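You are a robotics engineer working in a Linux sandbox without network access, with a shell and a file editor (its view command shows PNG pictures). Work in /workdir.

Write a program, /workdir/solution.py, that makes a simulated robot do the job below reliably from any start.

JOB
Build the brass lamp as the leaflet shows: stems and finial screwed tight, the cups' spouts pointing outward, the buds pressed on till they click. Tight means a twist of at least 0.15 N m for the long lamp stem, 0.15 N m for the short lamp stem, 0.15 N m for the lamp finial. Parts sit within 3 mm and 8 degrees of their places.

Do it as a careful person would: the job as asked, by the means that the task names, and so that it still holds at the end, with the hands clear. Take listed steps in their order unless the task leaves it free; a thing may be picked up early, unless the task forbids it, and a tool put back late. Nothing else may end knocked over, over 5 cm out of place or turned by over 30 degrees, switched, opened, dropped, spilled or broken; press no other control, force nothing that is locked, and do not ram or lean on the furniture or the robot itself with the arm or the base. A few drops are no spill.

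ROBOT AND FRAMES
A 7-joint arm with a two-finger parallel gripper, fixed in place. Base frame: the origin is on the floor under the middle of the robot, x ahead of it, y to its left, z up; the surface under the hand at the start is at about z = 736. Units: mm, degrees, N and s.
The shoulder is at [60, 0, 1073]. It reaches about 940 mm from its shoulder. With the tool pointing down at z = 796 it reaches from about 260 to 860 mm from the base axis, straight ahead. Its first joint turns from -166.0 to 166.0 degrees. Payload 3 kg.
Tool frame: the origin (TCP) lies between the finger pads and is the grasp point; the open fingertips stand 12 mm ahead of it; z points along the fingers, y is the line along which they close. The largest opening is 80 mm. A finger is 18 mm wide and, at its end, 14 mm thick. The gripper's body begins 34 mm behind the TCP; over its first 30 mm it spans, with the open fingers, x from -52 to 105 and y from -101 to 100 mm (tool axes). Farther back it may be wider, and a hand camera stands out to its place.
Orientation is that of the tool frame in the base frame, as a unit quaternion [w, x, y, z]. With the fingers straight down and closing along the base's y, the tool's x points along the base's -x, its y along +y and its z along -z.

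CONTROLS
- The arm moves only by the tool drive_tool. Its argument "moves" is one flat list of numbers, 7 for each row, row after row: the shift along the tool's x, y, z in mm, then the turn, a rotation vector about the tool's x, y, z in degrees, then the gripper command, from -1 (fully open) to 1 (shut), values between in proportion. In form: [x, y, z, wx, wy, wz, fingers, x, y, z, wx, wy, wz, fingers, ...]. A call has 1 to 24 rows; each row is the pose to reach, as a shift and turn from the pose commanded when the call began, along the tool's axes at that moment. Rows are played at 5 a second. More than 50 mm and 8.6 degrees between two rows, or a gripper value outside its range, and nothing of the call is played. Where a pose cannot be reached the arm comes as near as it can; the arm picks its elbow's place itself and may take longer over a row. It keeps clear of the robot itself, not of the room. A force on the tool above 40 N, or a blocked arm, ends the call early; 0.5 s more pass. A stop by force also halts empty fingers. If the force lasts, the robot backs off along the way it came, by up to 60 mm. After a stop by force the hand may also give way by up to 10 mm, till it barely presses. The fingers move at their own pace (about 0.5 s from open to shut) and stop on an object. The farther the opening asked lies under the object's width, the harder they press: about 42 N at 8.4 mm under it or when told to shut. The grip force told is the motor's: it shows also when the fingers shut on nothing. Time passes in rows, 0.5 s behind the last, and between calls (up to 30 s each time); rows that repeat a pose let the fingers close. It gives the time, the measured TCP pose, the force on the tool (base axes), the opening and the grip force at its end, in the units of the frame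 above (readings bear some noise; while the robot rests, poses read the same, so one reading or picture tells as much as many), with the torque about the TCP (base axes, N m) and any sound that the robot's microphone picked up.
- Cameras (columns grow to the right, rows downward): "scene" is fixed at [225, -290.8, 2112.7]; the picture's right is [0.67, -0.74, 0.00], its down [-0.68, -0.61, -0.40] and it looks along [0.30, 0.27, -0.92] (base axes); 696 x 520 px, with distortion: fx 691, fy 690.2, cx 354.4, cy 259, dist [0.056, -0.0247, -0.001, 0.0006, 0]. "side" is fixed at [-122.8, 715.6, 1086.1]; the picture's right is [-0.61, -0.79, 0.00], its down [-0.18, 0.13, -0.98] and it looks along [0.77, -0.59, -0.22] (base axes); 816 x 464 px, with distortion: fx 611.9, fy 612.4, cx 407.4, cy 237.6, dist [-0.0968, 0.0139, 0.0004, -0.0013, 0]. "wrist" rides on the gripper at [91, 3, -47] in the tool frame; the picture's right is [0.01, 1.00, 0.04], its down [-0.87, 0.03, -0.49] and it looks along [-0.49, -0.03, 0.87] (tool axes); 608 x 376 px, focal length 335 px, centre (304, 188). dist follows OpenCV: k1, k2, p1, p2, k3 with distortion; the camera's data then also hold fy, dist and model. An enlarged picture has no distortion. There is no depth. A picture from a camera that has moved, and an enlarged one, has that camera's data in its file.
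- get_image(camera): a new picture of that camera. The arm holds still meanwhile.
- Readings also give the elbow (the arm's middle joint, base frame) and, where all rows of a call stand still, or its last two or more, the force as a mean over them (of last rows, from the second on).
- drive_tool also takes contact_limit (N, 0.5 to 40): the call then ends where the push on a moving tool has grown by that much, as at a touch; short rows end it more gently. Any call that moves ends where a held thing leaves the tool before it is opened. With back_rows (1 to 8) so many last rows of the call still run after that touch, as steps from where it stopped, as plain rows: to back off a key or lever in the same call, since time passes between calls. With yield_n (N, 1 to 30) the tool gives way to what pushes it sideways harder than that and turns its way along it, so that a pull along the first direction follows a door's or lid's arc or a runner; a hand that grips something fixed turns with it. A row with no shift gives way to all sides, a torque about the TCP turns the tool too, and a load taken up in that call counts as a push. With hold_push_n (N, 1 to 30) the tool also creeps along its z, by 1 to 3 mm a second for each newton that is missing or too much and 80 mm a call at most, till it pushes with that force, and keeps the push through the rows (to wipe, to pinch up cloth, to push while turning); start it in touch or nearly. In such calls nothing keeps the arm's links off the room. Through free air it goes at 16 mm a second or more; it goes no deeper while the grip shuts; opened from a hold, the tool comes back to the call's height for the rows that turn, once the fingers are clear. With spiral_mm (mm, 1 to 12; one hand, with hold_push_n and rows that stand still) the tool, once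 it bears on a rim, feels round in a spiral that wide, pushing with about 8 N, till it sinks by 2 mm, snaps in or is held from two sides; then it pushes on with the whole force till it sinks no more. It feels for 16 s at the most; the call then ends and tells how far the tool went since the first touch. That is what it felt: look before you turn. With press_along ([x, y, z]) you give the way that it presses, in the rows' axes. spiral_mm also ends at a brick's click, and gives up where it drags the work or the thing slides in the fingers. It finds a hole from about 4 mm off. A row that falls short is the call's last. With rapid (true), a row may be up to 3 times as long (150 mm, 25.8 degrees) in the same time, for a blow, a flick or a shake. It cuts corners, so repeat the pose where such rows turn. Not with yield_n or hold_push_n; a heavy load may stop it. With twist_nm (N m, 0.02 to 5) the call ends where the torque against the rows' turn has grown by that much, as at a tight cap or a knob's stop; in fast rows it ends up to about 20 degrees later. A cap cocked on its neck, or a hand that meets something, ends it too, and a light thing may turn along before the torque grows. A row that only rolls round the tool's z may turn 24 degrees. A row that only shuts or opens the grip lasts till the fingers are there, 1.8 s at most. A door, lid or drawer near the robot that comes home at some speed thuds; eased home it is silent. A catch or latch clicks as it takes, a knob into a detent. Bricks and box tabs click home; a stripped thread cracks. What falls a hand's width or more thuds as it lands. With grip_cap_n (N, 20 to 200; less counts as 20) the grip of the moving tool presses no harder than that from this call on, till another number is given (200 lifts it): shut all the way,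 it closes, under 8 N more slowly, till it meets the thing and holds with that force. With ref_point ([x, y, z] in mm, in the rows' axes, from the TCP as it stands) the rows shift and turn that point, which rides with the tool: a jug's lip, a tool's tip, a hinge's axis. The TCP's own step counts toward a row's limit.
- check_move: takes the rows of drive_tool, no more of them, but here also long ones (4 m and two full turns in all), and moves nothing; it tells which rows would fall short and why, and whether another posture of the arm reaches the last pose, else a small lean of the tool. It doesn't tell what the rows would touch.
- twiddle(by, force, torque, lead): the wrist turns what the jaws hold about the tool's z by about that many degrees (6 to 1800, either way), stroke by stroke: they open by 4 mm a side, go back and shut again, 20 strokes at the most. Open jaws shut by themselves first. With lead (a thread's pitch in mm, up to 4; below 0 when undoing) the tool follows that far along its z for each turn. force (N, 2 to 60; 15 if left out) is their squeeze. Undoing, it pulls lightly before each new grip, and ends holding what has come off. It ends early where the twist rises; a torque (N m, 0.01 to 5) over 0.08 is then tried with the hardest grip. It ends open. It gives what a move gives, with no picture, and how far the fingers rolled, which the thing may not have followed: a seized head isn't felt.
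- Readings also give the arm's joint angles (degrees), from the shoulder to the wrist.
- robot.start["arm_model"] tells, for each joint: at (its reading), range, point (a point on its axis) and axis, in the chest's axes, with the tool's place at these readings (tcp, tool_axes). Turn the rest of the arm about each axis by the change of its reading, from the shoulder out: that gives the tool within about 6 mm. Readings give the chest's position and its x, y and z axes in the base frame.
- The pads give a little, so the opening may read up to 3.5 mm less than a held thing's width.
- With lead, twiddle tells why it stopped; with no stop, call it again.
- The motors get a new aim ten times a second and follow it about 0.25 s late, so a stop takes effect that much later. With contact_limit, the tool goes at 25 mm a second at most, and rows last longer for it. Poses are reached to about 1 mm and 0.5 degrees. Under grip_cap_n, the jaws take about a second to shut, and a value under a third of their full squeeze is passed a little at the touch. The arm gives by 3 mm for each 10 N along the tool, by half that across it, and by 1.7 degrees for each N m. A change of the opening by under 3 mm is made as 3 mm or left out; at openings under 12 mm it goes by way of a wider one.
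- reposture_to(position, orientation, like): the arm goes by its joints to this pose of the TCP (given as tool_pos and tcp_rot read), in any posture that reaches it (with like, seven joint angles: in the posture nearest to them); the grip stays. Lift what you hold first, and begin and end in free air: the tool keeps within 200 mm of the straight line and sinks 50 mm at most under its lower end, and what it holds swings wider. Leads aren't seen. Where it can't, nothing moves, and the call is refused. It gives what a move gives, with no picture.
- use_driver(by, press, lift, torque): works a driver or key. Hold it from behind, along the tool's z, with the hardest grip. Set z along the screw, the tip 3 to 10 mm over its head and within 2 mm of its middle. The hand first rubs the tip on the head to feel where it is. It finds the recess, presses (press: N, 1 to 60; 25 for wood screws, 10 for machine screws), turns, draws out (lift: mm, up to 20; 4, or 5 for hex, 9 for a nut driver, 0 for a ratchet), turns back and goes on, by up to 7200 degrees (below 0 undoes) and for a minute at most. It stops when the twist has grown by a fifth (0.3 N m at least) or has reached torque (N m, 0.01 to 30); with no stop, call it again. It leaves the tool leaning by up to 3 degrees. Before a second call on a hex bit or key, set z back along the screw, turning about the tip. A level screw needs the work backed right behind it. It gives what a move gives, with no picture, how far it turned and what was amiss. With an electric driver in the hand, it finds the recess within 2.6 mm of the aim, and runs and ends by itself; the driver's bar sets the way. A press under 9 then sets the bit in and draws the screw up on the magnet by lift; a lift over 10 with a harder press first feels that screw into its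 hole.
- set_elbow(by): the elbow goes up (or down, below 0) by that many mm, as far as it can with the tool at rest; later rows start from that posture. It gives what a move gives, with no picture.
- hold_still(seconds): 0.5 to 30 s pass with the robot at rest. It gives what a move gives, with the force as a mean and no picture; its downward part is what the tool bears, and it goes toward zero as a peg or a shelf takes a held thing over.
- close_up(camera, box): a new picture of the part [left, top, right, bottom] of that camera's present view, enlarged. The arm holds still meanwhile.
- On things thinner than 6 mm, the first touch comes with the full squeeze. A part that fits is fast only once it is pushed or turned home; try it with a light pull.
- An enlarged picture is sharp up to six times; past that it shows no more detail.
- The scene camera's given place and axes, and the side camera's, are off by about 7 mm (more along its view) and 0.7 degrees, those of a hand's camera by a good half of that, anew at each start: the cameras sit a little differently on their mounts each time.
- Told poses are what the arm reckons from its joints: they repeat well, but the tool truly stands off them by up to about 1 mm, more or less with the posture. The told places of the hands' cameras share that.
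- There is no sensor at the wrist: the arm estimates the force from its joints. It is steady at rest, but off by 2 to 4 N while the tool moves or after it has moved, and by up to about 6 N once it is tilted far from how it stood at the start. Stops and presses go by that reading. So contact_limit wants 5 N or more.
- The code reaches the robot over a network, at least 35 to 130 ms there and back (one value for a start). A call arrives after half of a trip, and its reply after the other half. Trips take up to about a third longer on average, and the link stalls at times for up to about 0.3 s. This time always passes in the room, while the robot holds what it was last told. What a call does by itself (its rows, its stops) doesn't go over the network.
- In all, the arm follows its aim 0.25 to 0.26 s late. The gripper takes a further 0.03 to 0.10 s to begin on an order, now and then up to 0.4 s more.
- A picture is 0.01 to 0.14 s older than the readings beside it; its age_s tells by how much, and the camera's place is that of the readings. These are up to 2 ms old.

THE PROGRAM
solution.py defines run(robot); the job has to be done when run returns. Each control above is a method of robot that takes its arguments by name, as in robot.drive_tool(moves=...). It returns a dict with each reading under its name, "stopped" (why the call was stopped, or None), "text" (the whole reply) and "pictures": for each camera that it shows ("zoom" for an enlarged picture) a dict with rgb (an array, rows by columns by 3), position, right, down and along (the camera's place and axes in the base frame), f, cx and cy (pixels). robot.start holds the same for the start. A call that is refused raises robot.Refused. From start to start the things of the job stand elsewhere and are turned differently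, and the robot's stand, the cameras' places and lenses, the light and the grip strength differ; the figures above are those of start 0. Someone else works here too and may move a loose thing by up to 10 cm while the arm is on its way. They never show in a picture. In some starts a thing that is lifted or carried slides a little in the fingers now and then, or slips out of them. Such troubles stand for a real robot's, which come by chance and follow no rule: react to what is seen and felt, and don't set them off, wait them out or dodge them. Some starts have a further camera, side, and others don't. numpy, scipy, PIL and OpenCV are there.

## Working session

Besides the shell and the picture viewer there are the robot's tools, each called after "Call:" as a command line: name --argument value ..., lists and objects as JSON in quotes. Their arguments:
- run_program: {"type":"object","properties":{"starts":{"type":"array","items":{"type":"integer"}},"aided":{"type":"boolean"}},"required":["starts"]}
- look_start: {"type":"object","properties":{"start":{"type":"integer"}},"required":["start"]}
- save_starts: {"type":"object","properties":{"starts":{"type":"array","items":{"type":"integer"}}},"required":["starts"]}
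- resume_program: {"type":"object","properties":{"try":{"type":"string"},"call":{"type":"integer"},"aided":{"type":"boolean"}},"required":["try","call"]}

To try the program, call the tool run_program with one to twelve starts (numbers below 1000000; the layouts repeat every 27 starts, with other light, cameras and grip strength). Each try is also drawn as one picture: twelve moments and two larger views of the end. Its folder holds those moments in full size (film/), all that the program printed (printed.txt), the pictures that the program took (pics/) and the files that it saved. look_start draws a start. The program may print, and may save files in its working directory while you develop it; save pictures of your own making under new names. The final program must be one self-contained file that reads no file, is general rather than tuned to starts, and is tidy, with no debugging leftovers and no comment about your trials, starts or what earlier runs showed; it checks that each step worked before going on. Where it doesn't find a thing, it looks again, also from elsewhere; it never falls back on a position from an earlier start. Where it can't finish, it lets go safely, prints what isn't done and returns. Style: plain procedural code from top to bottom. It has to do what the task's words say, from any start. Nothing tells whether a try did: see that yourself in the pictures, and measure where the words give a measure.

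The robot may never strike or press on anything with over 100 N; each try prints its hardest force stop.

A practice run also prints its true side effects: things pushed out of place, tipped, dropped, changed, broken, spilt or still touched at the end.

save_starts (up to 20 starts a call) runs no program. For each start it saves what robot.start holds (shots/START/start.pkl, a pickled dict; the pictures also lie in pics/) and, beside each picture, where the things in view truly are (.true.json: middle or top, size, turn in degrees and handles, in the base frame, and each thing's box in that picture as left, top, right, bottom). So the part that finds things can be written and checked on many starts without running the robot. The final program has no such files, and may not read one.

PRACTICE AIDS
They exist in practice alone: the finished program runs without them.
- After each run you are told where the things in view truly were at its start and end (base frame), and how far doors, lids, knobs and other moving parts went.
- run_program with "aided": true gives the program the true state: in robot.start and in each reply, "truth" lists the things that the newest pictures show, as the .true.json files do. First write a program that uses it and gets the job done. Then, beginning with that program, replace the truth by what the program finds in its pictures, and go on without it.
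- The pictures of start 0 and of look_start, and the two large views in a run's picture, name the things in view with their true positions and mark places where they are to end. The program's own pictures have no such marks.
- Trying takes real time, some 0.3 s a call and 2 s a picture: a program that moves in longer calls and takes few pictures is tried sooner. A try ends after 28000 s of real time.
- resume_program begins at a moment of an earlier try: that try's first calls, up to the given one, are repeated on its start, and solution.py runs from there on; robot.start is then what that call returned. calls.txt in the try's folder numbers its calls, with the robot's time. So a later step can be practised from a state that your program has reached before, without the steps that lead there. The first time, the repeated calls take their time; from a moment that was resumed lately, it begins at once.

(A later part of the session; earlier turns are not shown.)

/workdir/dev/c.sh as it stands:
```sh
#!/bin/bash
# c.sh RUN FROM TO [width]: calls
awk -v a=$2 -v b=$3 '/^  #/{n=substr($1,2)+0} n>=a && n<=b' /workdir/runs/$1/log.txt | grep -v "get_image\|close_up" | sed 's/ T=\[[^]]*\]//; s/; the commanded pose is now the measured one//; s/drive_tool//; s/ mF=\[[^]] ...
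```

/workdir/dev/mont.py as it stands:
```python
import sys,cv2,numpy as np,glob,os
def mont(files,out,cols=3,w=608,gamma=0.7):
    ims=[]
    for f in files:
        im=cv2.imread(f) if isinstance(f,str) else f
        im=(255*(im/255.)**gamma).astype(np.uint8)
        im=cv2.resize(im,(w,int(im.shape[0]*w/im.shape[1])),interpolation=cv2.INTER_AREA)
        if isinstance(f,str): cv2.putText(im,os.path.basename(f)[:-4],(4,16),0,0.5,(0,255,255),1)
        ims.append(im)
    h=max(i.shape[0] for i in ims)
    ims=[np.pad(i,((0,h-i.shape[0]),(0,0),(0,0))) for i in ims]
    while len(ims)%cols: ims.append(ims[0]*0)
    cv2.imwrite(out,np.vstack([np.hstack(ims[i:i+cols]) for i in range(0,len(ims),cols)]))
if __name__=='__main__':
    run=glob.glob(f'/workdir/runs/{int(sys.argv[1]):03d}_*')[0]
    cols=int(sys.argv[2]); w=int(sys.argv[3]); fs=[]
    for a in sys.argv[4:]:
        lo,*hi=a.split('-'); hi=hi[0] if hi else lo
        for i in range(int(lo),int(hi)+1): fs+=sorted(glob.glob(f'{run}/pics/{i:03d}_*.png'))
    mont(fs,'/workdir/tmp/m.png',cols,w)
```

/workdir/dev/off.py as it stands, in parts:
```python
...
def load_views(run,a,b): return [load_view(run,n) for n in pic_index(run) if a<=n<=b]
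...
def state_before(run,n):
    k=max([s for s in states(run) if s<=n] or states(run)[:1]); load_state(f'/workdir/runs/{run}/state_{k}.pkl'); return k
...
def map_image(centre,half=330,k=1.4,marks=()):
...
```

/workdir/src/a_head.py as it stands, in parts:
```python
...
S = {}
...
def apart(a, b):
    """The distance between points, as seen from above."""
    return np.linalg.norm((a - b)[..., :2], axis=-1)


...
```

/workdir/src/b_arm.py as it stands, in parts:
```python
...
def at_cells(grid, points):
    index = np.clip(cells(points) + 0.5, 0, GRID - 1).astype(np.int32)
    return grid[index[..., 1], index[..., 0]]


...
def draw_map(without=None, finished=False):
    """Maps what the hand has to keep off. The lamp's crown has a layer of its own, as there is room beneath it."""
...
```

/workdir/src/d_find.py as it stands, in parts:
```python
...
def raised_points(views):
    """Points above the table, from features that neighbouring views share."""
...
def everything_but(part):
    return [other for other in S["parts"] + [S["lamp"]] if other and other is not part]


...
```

View /workdir/tmp/m.png

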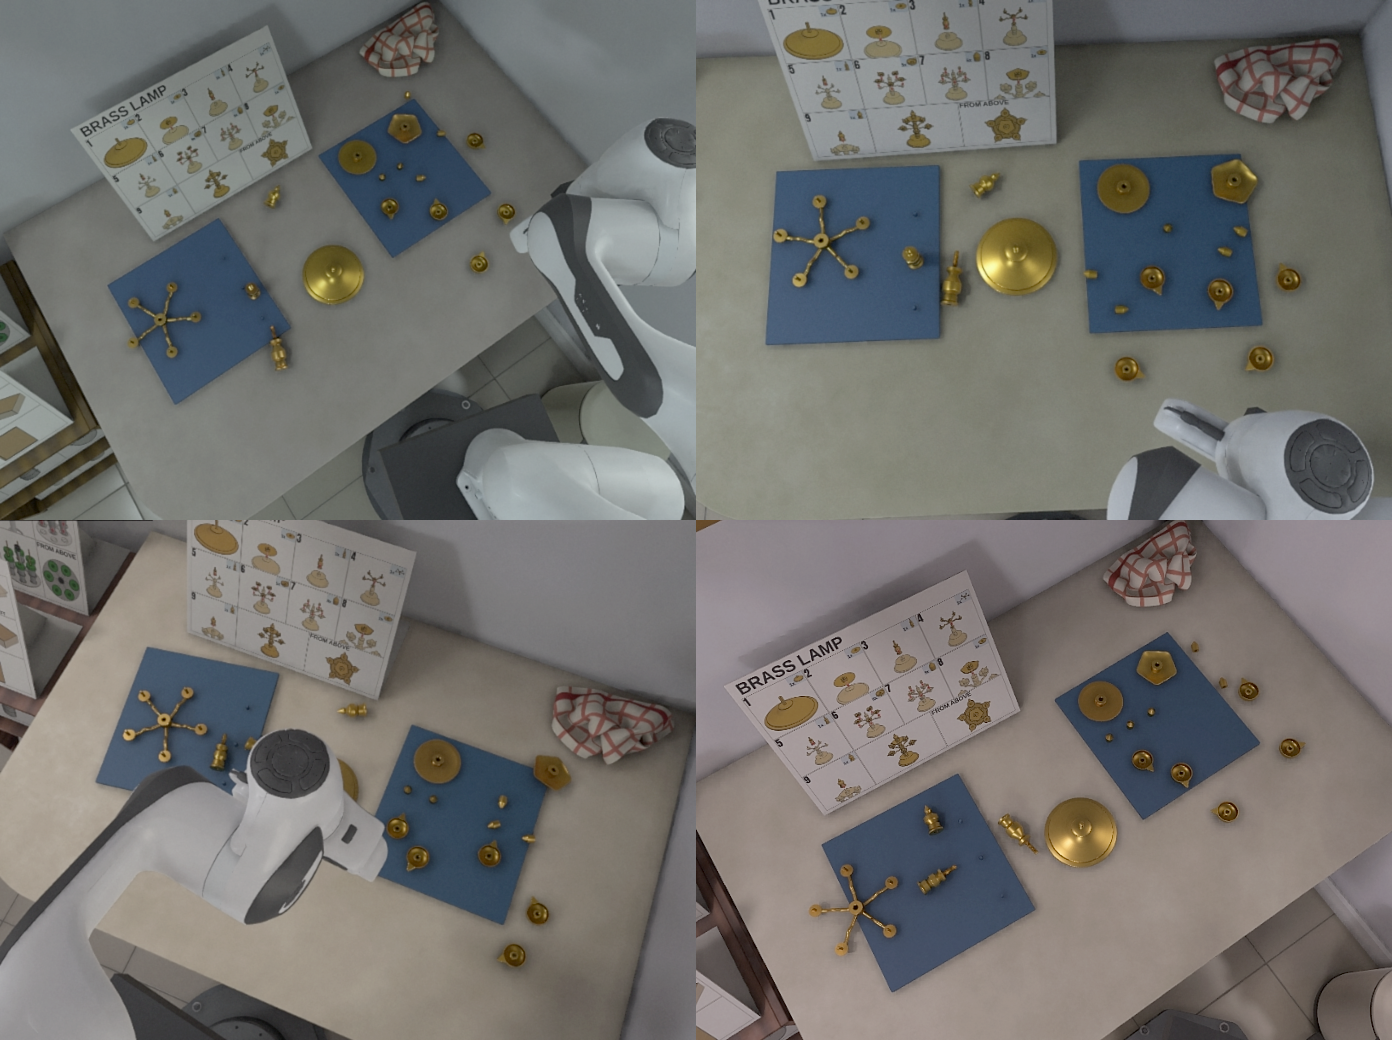

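```bash
cd /workdir; grep -h "spiral_mm" runs/01[0-6]*/log.txt | sed 's/ T=\[[^]]*\]//; s/ q=\[[^]]*\]//; s/ press_along=\[[^]]*\]//; s/ to=\[[^]]*\]//' | cut -c1-520; echo; dev/c.sh 015_start104 765 776 330; dev/c.sh 015_start102 764 773 330
```

```text
  #163 drive_tool hold_push_n=10 spiral_mm=3 n=5 -> stopped=stopped in row 5: it sank and bears again,or is held from two sides; the commanded pose is now the measured one t=199.6 p=[644.6,100.8,857.5] F=[-0.9,-1.5,-0.8] mF=[-3.13,-0.11,5.35] op=24.6 gf=41.9 the tool went since the first touch=[-2.4,-0.9,-6.7]
  #266 drive_tool hold_push_n=8 spiral_mm=3 n=5 -> t=540.7 p=[590.7,142.2,886.2] F=[-0.9,-3.8,-14.5] mF=[-0.26,-3.12,-12.76] op=5.1 gf=41.7 the tool went since the first touch=[0.9,1.3,-0.1] stops so far=13,the hardest at 144 N
  #269 drive_tool hold_push_n=8 spiral_mm=3 n=5 -> stopped=stopped in row 5: it sank and bears again,or is held from two sides; the commanded pose is now the measured one t=523.3 p=[576.1,79.2,879.1] F=[-4.4,-2.0,1.1] mF=[-2.31,-1.7,6.68] op=37.0 gf=42.2 the tool went since the first touch=[-1.1,-2.8,-19.0] stops so far=3,the hardest at 49 N
  #643 drive_tool hold_push_n=9 spiral_mm=3 n=5 -> stopped=stopped in row 5: it sank and bears again,or is held from two sides; the commanded pose is now the measured one t=928.4 p=[646.4,100.9,875.3] F=[-1.9,-2.7,2.7] mF=[-2.41,-2.71,4.98] op=22.7 gf=42.0 the tool went since the first touch=[1.7,-1.6,-0.3]
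  #670 drive_tool hold_push_n=9 spiral_mm=3 n=5 -> stopped=stopped in row 5: it sank and bears again,or is held from two sides; the commanded pose is now the measured one t=968.6 p=[645.7,100.0,917.8] F=[-3.8,-3.1,1.1] mF=[-2.2,-2.04,7.83] op=23.2 gf=41.8 the tool went since the first touch=[-1.0,-1.0,-4.7]
  #767 drive_tool hold_push_n=9 spiral_mm=3 n=5 -> t=1285.1 p=[534.4,184.5,968.5] F=[-0.7,0.1,5.1] mF=[-0.86,0.21,6.64] op=25.8 gf=39.1 the tool went since the first touch=[-0.1,0.2,-0.1] hardest press of base,trunk or arm so far=39 N stops so far=2
  #768 drive_tool hold_push_n=9 spiral_mm=5 n=5 -> stopped=stopped in row 5: it sank and bears again,or is held from two sides; the commanded pose is now the measured one t=1291.1 p=[534.4,184.1,968.5] F=[-0.2,5.3,-2.4] mF=[-0.09,-0.2,6.58] op=25.8 gf=38.9 the tool went since the first touch=[-0.1,-0.5,0.1] hardest press of base,trunk or arm so far=39 N stops so far=2
  #260 drive_tool hold_push_n=9 spiral_mm=3 n=5 -> stopped=stopped in row 5: it sank and bears again,or is held from two sides; the commanded pose is now the measured one t=472.1 p=[596.3,396.7,923.4] F=[4.7,1.7,-1.7] mF=[-0.62,0.8,6.38] op=23.4 gf=34.7 the tool went since the first touch=[-0.2,-0.2,0.0]
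  #771 drive_tool hold_push_n=9 spiral_mm=3 n=5 -> stopped=stopped in row 5: it sank and bears again,or is held from two sides; the commanded pose is now the measured one t=1288.7 p=[494.7,443.0,977.6] F=[4.5,4.7,-3.0] mF=[2.01,-1.52,6.19] op=25.5 gf=35.2 the tool went since the first touch=[-0.1,-0.2,0.0]
  #772 drive_tool hold_push_n=9 spiral_mm=5 n=5 -> stopped=stopped in row 5: it sank and bears again,or is held from two sides; the commanded pose is now the measured one t=1295.8 p=[494.8,443.1,977.5] F=[0.7,0.8,-0.4] mF=[2.21,0.69,6.09] op=25.5 gf=36.3 the tool went since the first touch=[0.0,0.0,0.0]

LAMP [494.27 443.26 747.27] [ 0.14 -0.15 -0.  ] turn -0.1 score 0.94
  #766  n=2 to=[0.1,-0.2,25.4,0.0,-0.0,0.1,1.0] -> t=1277.8 p=[493.9,443.1,1030.7] F=[1.4,-1.2,-2.5] op=25.5 gf=36.0 q=[39,14,6,105,-1,60,0]
  #767  contact_limit=7 n=8 to=[-0.3,-0.1,37.9,0.1,-0.0,0.1,1.0] -> t=1280.0 p=[495.0,443.4,993.3] F=[1.5,-1.6,-0.8] op=25.5 gf=35.4 q=[39,17,6,107,-2,55,1]
LAMP [494.37 443.27 747.09] [ 0.1   0.02 -0.18] turn -0.0 score 0.94
  #769  contact_limit=7 n=3 to=[0.0,0.1,9.3,-0.0,-0.0,0.0,1.0] -> t=1281.4 p=[495.2,443.6,983.8] F=[1.6,-1.2,-1.2] op=25.5 gf=35.9 q=[39,17,6,108,-2,54,1]
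  #770  contact_limit=7 n=10 to=[0.2,0.2,19.0,-0.0,-0.0,0.0,1.0] -> stopped=stopped in row 5: TOUCH the tool got t=1283.0 p=[494.8,443.2,977.6] F=[1.9,-1.5,0.4] op=25.5 gf=35.7 q=[39,18,6,108,-2,53,1]
SLIP ON finial 7.8 [ 0.06 -0.44 -7.77]
  #771  hold_push_n=9 spiral_mm=3 press_along=[0.0,-0.0,0.9999999999999999] n=5 to=[0.0,0.0,0.0,0.0,0.0,0.0,1.0] -> stopped=stopped in row 5: it sank and bears again,or is held from two sides t=1288.7 p=[494.7,443.0,977.6] F=[4.5,4.7,-3.0] op=25.5 gf=35.2 q=[39,17,6,109,-2,52,0] the tool went since the first touch=[-0.1,-0.2,0.0
SPIRAL finial 7.8 [ 0.18 -0.5  -7.78]
  #772  hold_push_n=9 spiral_mm=5 press_along=[0.011550868014934537,-0.0015998432153648944,0.9999320066633471] n=5 to=[0.0,0.0,0.0,0.0,0.0,0.0,1.0] -> stopped=stopped in row 5: it sank and bears again,or is held from two sides t=1295.8 p=[494.8,443.1,977.5] F=[0.7,0.8,-0.4] op=25.5 gf=36.3 q=[39,17,6,109,-2,51,1] the tool went s
SPIRAL finial 7.7 [-0.02 -0.48 -7.68]
MISHAP the finial didn't go on ['mount', 'slip_on']
  #773  contact_limit=7 n=15 to=[-1.4,0.3,-70.0,0.0,0.0,0.0,1.0] -> stopped=stopped in row 2: TOUCH the tool got t=1296.9 p=[494.9,442.7,977.9] F=[0.4,-0.3,-1.2] op=25.5 gf=36.2 q=[39,17,6,109,-2,51,1]
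  #774  n=17 to=[-11.6,-33.1,-165.5,-15.9,21.0,79.2,1.0] -> t=1300.9 p=[525.2,424.1,1143.4] F=[1.5,-1.5,-0.1] op=25.5 gf=36.3 q=[34,17,1,84,22,86,66]
  #776  n=15 to=[40.8,-41.2,19.3,22.1,-14.1,-77.1,1.0] -> t=1304.6 p=[464.8,415.6,1142.3] F=[2.5,-2.1,-1.0] op=25.5 gf=36.2 q=[37,8,9,95,-1,83,1]
LAMP [535.85 183.85 738.67] [ 0.4  -0.24 -0.09] turn 0.1 score 0.92
  #765  contact_limit=7 n=3 to=[-0.4,-0.4,9.0,-0.1,-0.0,-0.1,1.0] -> t=1266.3 p=[535.3,183.7,975.0] F=[-1.4,0.5,0.4] op=26.1 gf=39.1 q=[34,0,-13,132,0,46,-3] hardest press of base,trunk or arm so far=39 N stops so far=2
  #766  contact_limit=7 n=10 to=[-0.0,-0.1,19.0,-0.0,-0.0,0.1,1.0] -> stopped=stopped in row 5: TOUCH the tool got t=1267.9 p=[534.5,184.4,968.6] F=[-2.1,0.7,0.8] op=25.8 gf=39.0 q=[34,1,-13,133,0,45,-3] hardest press of base,trunk or arm so far=39 N stops so far=2
SLIP ON finial 7.7 [ 0.53  1.26 -7.71]
  #767  hold_push_n=9 spiral_mm=3 press_along=[0.0010931702837546303,0.004334709955144046,0.9999900075842437] n=5 to=[0.0,0.0,0.0,0.0,0.0,0.0,1.0] -> t=1285.1 p=[534.4,184.5,968.5] F=[-0.7,0.1,5.1] op=25.8 gf=39.1 q=[33,1,-12,133,0,45,-2] the tool went since the first touch=[-0.1,0.2,-0.1] hardest press of base,trunk or arm so f
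SPIRAL finial 7.6 [ 0.61  1.4  -7.61]
  #768  hold_push_n=9 spiral_mm=5 press_along=[0.0019594774459942795,0.00040430484585377377,0.999997998490862] n=5 to=[0.0,0.0,0.0,0.0,0.0,0.0,1.0] -> stopped=stopped in row 5: it sank and bears again,or is held from two sides t=1291.1 p=[534.4,184.1,968.5] F=[-0.2,5.3,-2.4] op=25.8 gf=38.9 q=[33,1,-11,134,0,44,-2] the tool went
SPIRAL finial 7.6 [ 0.68  1.04 -7.62]
MISHAP the finial didn't go on ['mount', 'slip_on']
  #769  contact_limit=7 n=15 to=[-1.0,0.1,-70.0,0.0,0.0,0.0,1.0] -> stopped=stopped in row 2: TOUCH the tool got t=1292.2 p=[534.4,184.3,968.5] F=[1.5,4.3,-2.9] op=25.8 gf=38.7 q=[33,1,-11,134,0,44,-2] hardest press of base,trunk or arm so far=39 N stops so far=2
  #770  n=17 to=[10.7,-34.0,-168.2,-16.9,20.9,80.8,1.0] -> stopped=stopped in row 3: the force on the tool passed its limit at 42 N (the readings are from after the stop) t=1293.2 p=[532.3,181.2,981.5] F=[1.4,0.2,-4.4] op=25.5 gf=38.8 q=[32,0,-11,133,0,46,-2] hardest press of base,trunk or arm so far=39 N stops so far=3,the hard
MISHAP a move was cut short: stopped in row 3: the force on the tool passed its limit at 42 N (the readings are from after the stop) ['recover', 'relocate_lamp', 'look_from_above', 'go_and_look', 'travel', 'play']
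  #771  contact_limit=7 n=15 to=[-0.8,0.3,-70.0,0.0,0.0,0.0,1.0] -> stopped=stopped in row 2: TOUCH the tool got t=1294.3 p=[532.3,181.2,981.5] F=[0.9,-0.4,-3.3] op=25.2 gf=39.0 q=[32,0,-11,133,0,46,-2] hardest press of base,trunk or arm so far=39 N stops so far=3,the hardest at 42 N
  #772  n=17 to=[8.5,-31.5,-155.2,-17.0,20.5,80.6,1.0] -> stopped=stopped in row 3: the held thing left the tool t=1295.4 p=[532.1,181.4,1040.5] F=[-0.7,-0.6,-1.1] op=0.0 gf=29.2 q=[32,-5,-11,129,-1,55,-1] hardest press of base,trunk or arm so far=39 N stops so far=3,the hardest at 42 N
MISHAP the finial left the fingers ['recover', 'relocate_lamp', 'look_from_above', 'go_and_look', 'travel', 'play']
  #773  n=2 to=[0.0,0.0,0.0,0.0,0.0,0.0,0.8] -> t=1296.5 p=[532.2,181.3,1040.3] F=[-1.0,-0.9,-0.6] op=6.0 gf=0.1 q=[32,-5,-11,129,-1,55,-1] hardest press of base,trunk or arm so far=39 N stops so far=3,the hardest at 42 N
```

```bash
cd /workdir/dev; cat > t10.py <<'E'
from off import *
ims=[]
for n in (100,101,103,106):
    run=f'015_start{n}'; k=state_before(run,0); S['held']=None
    V=[v for v in load_views(run,0,k) if v['f']<400]
    P=np.vstack([raised_points(V[:10]),raised_points(V[10:])])
    P=P[at_cells(S['leaflets'],P)==0]
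    gaps=np.linalg.norm(P[:,None]-P,axis=2); dense=(gaps<30).sum(1)>6
    P=P[dense]; g=connected_components(gaps[dense][:,dense]<40)[1]
    for i in range(g.max()+1):
        Q=P[g==i]; print(n,len(Q),Q.mean(0),np.ptp(Q,axis=0),np.percentile(Q[:,2]-S['table'],[50,90,100]),min(apart(Q,p['p']).min() for p in everything_but(None)).round())
    draw_map(); ims.append(map_image(S['lamp']['p'],700,0.7,[(P,(255,255,255))]))
mont(ims,'../tmp/m.png',2,650,1)
E
python3 t10.py
```

```text
100 23 [1049.72   68.49  781.16] [45.91 84.66 33.69] [41.99 53.69 57.02] 107.0
100 7 [588.5  186.26 764.92] [ 7.92  9.48 21.16] [20.56 35.69 41.23] 6.0
100 54 [522.56 319.18 773.11] [42.19 58.01 48.79] [30.46 44.42 69.84] 1.0
100 7 [671.61  59.57 761.15] [ 9.42 21.42  3.87] [21.04 22.59 23.94] 5.0
100 11 [640.81 204.26 763.29] [14.95 26.67  5.73] [23.14 26.01 26.33] 3.0
100 56 [610.   569.49 769.17] [54.95 42.38 30.19] [28.26 36.01 51.46] 2.0
100 64 [482.63 500.83 782.13] [23.28 23.31 57.31] [39.1  68.85 77.45] 0.0
100 7 [543.   676.22 767.82] [14.59 19.24 15.25] [24.86 36.   36.08] 72.0
100 6 [511.64 749.82 762.77] [ 7.91 26.55  6.06] [22.68 25.32 26.74] 51.0
100 60 [361.45 364.78 764.21] [21.34 63.31 28.54] [23.53 27.66 48.63] 1.0
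100 11 [474.   691.98 763.98] [21.53 29.15  7.57] [23.97 27.55 28.48] 1.0
100 8 [401.58 670.79 763.96] [13.72 15.02 13.43] [23.51 28.05 33.51] 68.0
100 1 [470.71 404.85 965.75] [0. 0. 0.] [225.89 225.89 225.89] 100.0
101 52 [1021.4   223.63  775.73] [103.48 109.49  42.79] [42.11 58.2  63.75] 113.0
101 7 [879.76 261.62 759.54] [12.24  8.67  8.99] [24.22 29.37 30.69] 2.0
101 20 [543.67 222.7  757.98] [29.42 44.1  13.49] [22.43 27.12 33.86] 1.0
101 17 [632.55 252.55 756.23] [25.81 28.86  3.83] [21.87 23.05 24.28] 9.0
101 34 [668.29 532.4  757.29] [43.78 40.17 13.59] [21.68 26.24 33.68] 3.0
101 44 [522.58 428.76 769.34] [54.   25.52 45.62] [30.82 62.47 67.7 ] 1.0
101 12 [727.32 352.29 758.79] [27.15  9.74 12.56] [23.31 30.01 33.62] 1.0
101 140 [347.62 525.29 765.93] [114.69  75.45  59.72] [29.19 41.68 79.82] 1.0
101 14 [342.51 765.33 760.98] [24.64 34.1   9.8 ] [27.22 30.88 31.16] 1.0
103 50 [706.95  83.66 766.84] [125.61  51.48  22.47] [23.75 32.61 42.84] 2.0
103 37 [1055.26  153.37  782.13] [ 50.56 101.75  42.82] [37.46 59.85 65.74] 141.0
103 10 [880.35 134.21 769.96] [19.48 29.45 16.41] [28.39 34.52 37.61] 1.0
103 51 [664.89 175.95 764.62] [51.46 37.92 17.1 ] [22.7  25.75 37.14] 3.0
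103 23 [754.63 201.36 767.77] [25.92 17.45 16.02] [26.35 33.14 36.63] 2.0
103 20 [782.57 292.59 766.98] [25.77 44.36 18.82] [24.35 27.99 39.12] 0.0
103 2 [527.02 156.62 767.56] [11.09  4.28 11.67] [26.14 30.81 31.98] 3.0
103 11 [624.59 270.32 764.43] [17.9  20.91  9.04] [21.44 25.13 29.38] 5.0
103 222 [540.2  454.25 776.47] [164.35 195.52  58.87] [30.46 56.07 78.91] 0.0
103 42 [676.41 502.94 768.17] [68.05 49.44 22.21] [26.14 35.05 42.24] 4.0
103 9 [651.99 611.79 770.34] [10.04 50.17 18.81] [28.12 33.37 41.01] 78.0
103 12 [594.03 209.43 764.6 ] [11.47 13.79  5.84] [23.18 25.65 26.11] 1.0
103 31 [513.83 643.84 772.3 ] [37.72 24.07 23.54] [31.9  39.17 43.58] 57.0
103 81 [436.4  703.59 768.74] [153.37 101.06  23.66] [25.57 36.46 43.81] 1.0
103 16 [437.19 613.51 765.8 ] [24.72 39.29 15.03] [22.8  30.03 35.64] 58.0
103 1 [ 204.39 1107.05  806.06] [0. 0. 0.] [64.64 64.64 64.64] 492.0
106 54 [617.01  80.61 784.74] [47.18 49.3  45.  ] [29.96 52.15 65.32] 1.0
106 31 [790.67 103.08 774.6 ] [53.35 34.   15.21] [22.36 28.97 36.04] 3.0
106 115 [596.97 256.98 776.58] [ 95.98 137.76  17.64] [25.27 30.58 37.85] 1.0
106 22 [581.79 409.39 776.87] [21.06 36.31  9.6 ] [27.6  29.37 29.9 ] 1.0
106 11 [ 711.18 -103.41  776.24] [19.51 31.62 10.43] [24.46 29.19 32.09] 0.0
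106 46 [615.79 -91.26 775.23] [83.21 74.58 23.34] [22.61 29.85 43.53] 3.0
106 14 [777.66 -73.15 773.98] [25.32 17.46  8.49] [22.46 26.51 28.56] 1.0
106 70 [ 972.04 -313.96  789.01] [ 69.26 124.7   43.31] [37.17 53.67 63.43] 83.0
106 10 [ 686.67 -233.1   775.26] [53.58 21.37  9.11] [24.36 26.66 29.7 ] 8.0
106 12 [ 866.25 -271.53  774.7 ] [23.13 21.08  7.96] [22.37 28.03 28.07] 3.0
```

View /workdir/tmp/m.png

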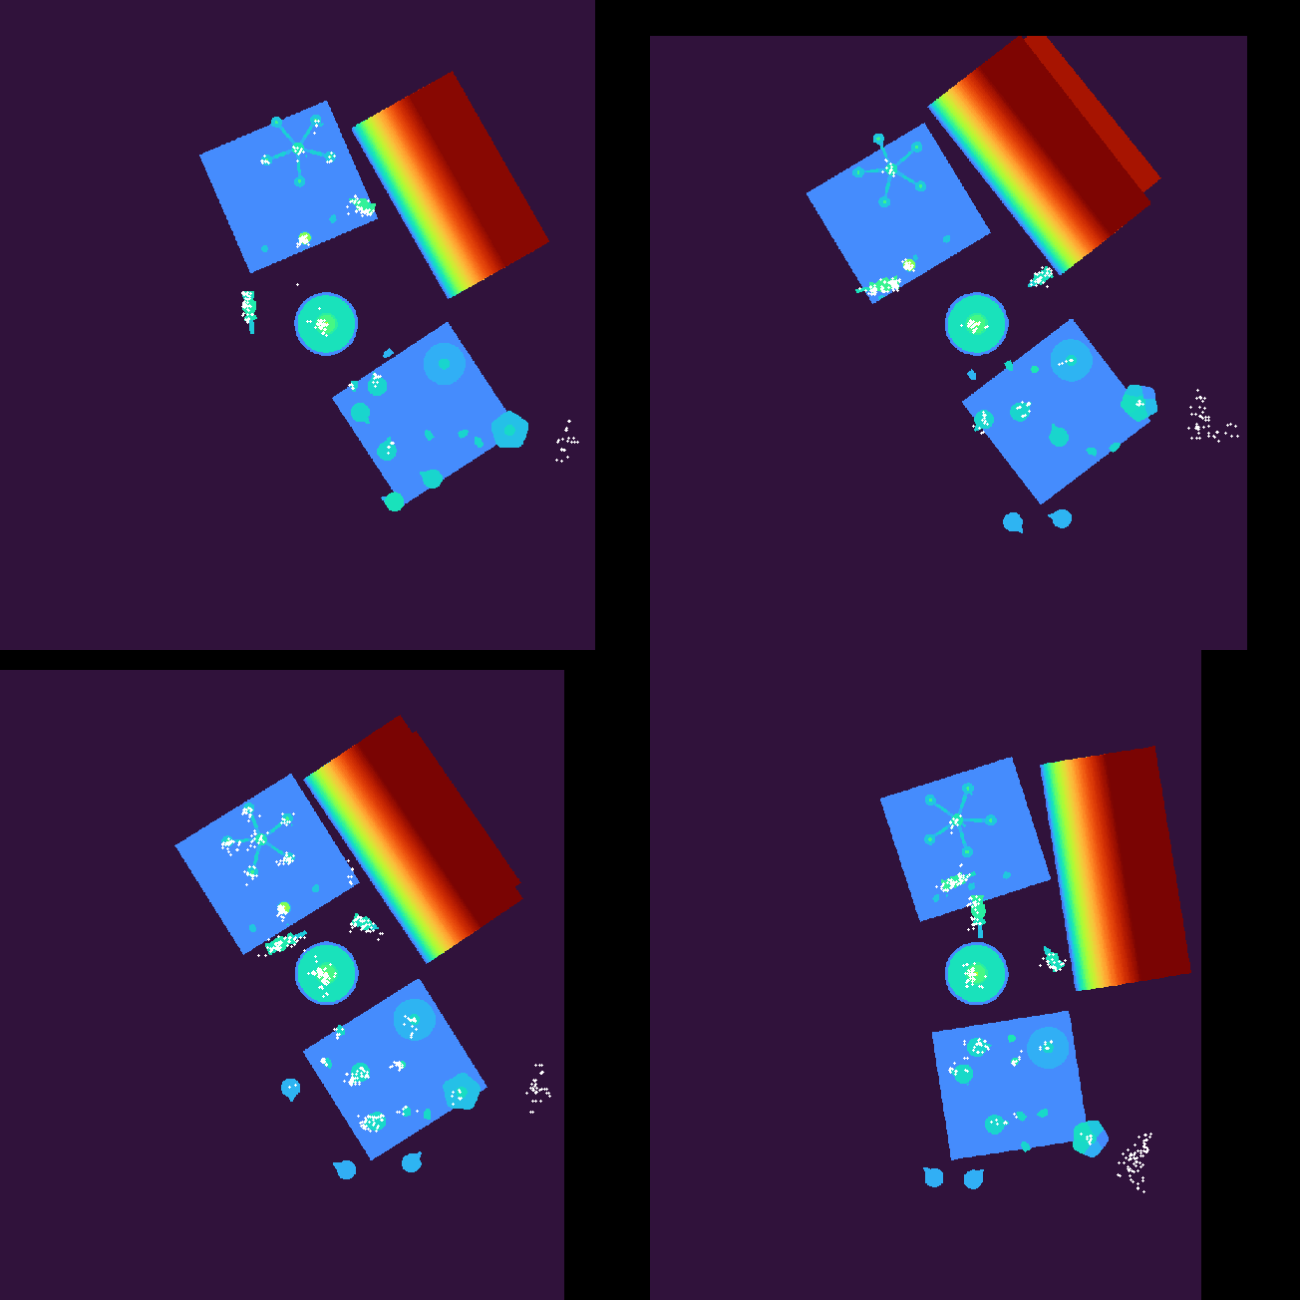

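```bash
cd /workdir; for r in 015_start107 015_start106 015_start105 016_start107; do echo $r; grep -h "twiddle" runs/$r/log.txt | sed 's/ F=\[[^]]*\]//; s/ q=\[[^]]*\]//; s/; the commanded pose is now the measured one//' | cut -c1-330; done; cat dev/x6.py
```

```text
015_start107
  #237 twiddle by=1800 lead=1.25 torque=0.25 -> t=402.9 p=[528.8,114.3,851.3] mF=[2.74,-0.29,-0.37] T=[0.08,0.29,0.11] op=39.3 gf=0.1 fingers rolled=1010.0 strokes=7
  #238 twiddle by=1800 lead=1.25 torque=0.25 -> t=478.3 p=[527.8,114.0,848.9] mF=[2.99,1.13,-0.01] T=[0.16,0.38,0.17] op=40.0 gf=0.1 fingers rolled=709.0 strokes=8
  #239 twiddle by=1800 lead=1.25 torque=0.25 -> stopped=the twist at the wrist rose to the torque asked for t=489.8 p=[527.9,113.8,848.8] mF=[2.28,-1.19,0.1] T=[0.21,0.27,0.11] op=38.9 gf=0.1 fingers rolled=0.0 strokes=2
  #344 twiddle by=1800 lead=1.25 torque=0.25 -> t=694.7 p=[528.3,112.9,910.3] mF=[3.07,0.19,-0.79] T=[0.07,0.43,0.07] op=37.0 gf=0.1 fingers rolled=990.0 strokes=7
  #345 twiddle by=1800 lead=1.25 torque=0.25 -> stopped=the twist at the wrist rose to the torque asked for t=739.4 p=[528.6,113.0,908.3] mF=[1.79,1.32,-1.35] T=[-0.22,0.28,-0.12] op=36.0 gf=0.1 fingers rolled=466.0 strokes=5
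015_start106
  #223 twiddle by=1800 lead=1.25 torque=0.25 -> t=376.3 p=[624.8,81.6,869.3] mF=[-0.25,-0.63,-0.11] T=[0.13,-0.02,0.07] op=40.5 gf=0.0 fingers rolled=1040.0 strokes=7
  #224 twiddle by=1800 lead=1.25 torque=0.25 -> stopped=the twist at the wrist rose to the torque asked for t=431.9 p=[624.7,81.4,866.9] mF=[0.56,1.07,0.46] T=[-0.16,0.06,0.0] op=39.3 gf=0.1 fingers rolled=464.0 strokes=7
  #304 twiddle by=1800 lead=1.25 torque=0.25 -> t=615.1 p=[624.6,80.8,929.4] mF=[-1.87,0.05,-0.92] T=[0.04,-0.03,0.11] op=36.1 gf=0.0 fingers rolled=1040.0 strokes=7
  #305 twiddle by=1800 lead=1.25 torque=0.25 -> stopped=the twist at the wrist rose to the torque asked for t=660.6 p=[624.8,81.3,928.5] mF=[-0.08,0.02,0.03] T=[-0.07,-0.02,-0.1] op=36.1 gf=0.0 fingers rolled=415.0 strokes=5
015_start105
  #252 twiddle by=1800 lead=1.25 torque=0.25 -> t=407.3 p=[608.4,-12.0,866.8] mF=[-0.78,1.6,-0.69] T=[-0.3,-0.09,0.03] op=39.0 gf=0.1 fingers rolled=1040.0 strokes=7
  #253 twiddle by=1800 lead=1.25 torque=0.25 -> stopped=the twist at the wrist rose to the torque asked for t=450.7 p=[608.0,-12.0,865.9] mF=[0.12,0.32,-0.61] T=[-0.06,0.02,0.1] op=39.2 gf=0.0 fingers rolled=389.0 strokes=5
  #340 twiddle by=1800 lead=1.25 torque=0.25 -> t=637.7 p=[608.2,-11.5,926.2] mF=[-1.3,1.27,-1.1] T=[-0.1,-0.09,-0.01] op=37.5 gf=0.0 fingers rolled=1000.0 strokes=7
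  #341 twiddle by=1800 lead=1.25 torque=0.25 -> stopped=the twist at the wrist rose to the torque asked for t=681.0 p=[608.4,-11.8,925.2] mF=[-1.94,-0.95,-0.74] T=[-0.08,-0.22,-0.02] op=37.2 gf=0.0 fingers rolled=466.0 strokes=5
  #843 twiddle by=1800 lead=1.25 torque=0.25 -> t=1468.4 p=[608.1,-12.4,973.7] mF=[-1.12,0.8,-2.26] T=[-0.17,-0.12,0.08] op=41.5 gf=0.0 fingers rolled=1000.0 strokes=7
  #844 twiddle by=1800 lead=1.25 torque=0.25 -> t=1537.5 p=[608.2,-12.1,969.2] mF=[0.07,1.65,-0.47] T=[-0.28,0.0,0.12] op=41.5 gf=0.0 fingers rolled=1080.0 strokes=7
  #845 twiddle by=1800 lead=1.25 torque=0.25 -> stopped=the twist at the wrist rose to the torque asked for t=1560.5 p=[608.0,-12.0,969.3] mF=[-1.25,-0.13,-2.03] T=[-0.12,-0.11,0.11] op=41.0 gf=0.1 fingers rolled=94.0 strokes=3
016_start107
  #217 twiddle by=1800 lead=1.25 -> t=403.1 p=[528.7,114.0,851.4] mF=[2.96,-1.27,-0.69] T=[0.24,0.27,0.13] op=39.3 gf=0.0 fingers rolled=1010.0 strokes=7
  #218 twiddle by=1800 lead=1.25 -> stopped=it turns too hard,or the strokes slip,at about 0.57 N m t=464.5 p=[529.0,113.9,850.3] mF=[3.17,-0.22,1.7] T=[-0.05,0.3,0.09] op=39.9 gf=0.1 fingers rolled=475.0 strokes=7
  #220 twiddle by=60 lead=1.25 torque=0.1 -> stopped=the twist at the wrist rose to the torque asked for t=476.0 p=[529.1,114.0,850.3] mF=[1.88,-0.53,-0.61] T=[0.15,0.19,0.13] op=39.1 gf=0.1 fingers rolled=0.0 strokes=2
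NOTE twiddle 0.1 ([528.0, 115.0, 833.0], -164.0) ([528.0, 115.0, 766.0], 13.0) {}
  #222 twiddle by=60 lead=1.25 torque=0.15 -> stopped=the twist at the wrist rose to the torque asked for t=487.5 p=[529.1,113.7,850.0] mF=[2.45,-1.99,0.73] T=[0.27,0.2,0.22] op=39.1 gf=0.0 fingers rolled=1.0 strokes=2
NOTE twiddle 0.15 ([528.0, 115.0, 833.0], -165.0) ([528.0, 115.0, 766.0], 12.0) {}
  #224 twiddle by=60 lead=1.25 torque=0.2 -> stopped=the twist at the wrist rose to the torque asked for t=499.1 p=[529.1,113.7,849.9] mF=[1.93,-1.02,0.43] T=[0.23,0.19,0.19] op=39.1 gf=0.1 fingers rolled=2.0 strokes=2
NOTE twiddle 0.2 ([527.0, 115.0, 833.0], -166.0) ([527.0, 115.0, 766.0], 11.0) {}

def run(robot):
    begin(robot); r = S["robot"]; S["held"] = None
    def yaws(tag):
        a = truth("long stem", "side"); b = truth("foot"); log("NOTE", tag, a and a[0][:2], b and b[0][:2], a and a[0][4])
    yaws("start")
    for k in range(3):
        reply = note(r.twiddle(by=1800, lead=1.25)); S["jaws"] = S["opening"]
        if reply["stopped"]: break
    yaws("seated")
    for t in (0.1, 0.15, 0.2):
        reply = note(r.twiddle(by=60, lead=1.25, torque=t)); S["jaws"] = S["opening"]; yaws(f"twiddle {t}")
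    line(S["aim"][0], turn("z", 60) @ S["aim"][1]); set_jaws(0)
    for push in (0, 12, 25):
        for k in range(7):
            p, R = S["aim"]
            reply = play([(p, R), (p, R @ turn("z", 1.5)), (p, R @ turn("z", 3))], rest=1, **({"hold_push_n": push} if push else {"twist_nm": 3}))
            yaws(f"push {push} T {reply['wrist_torque'][2]} hand {heading(S['R'][:, 0]):.1f} {S['heard']}")
```

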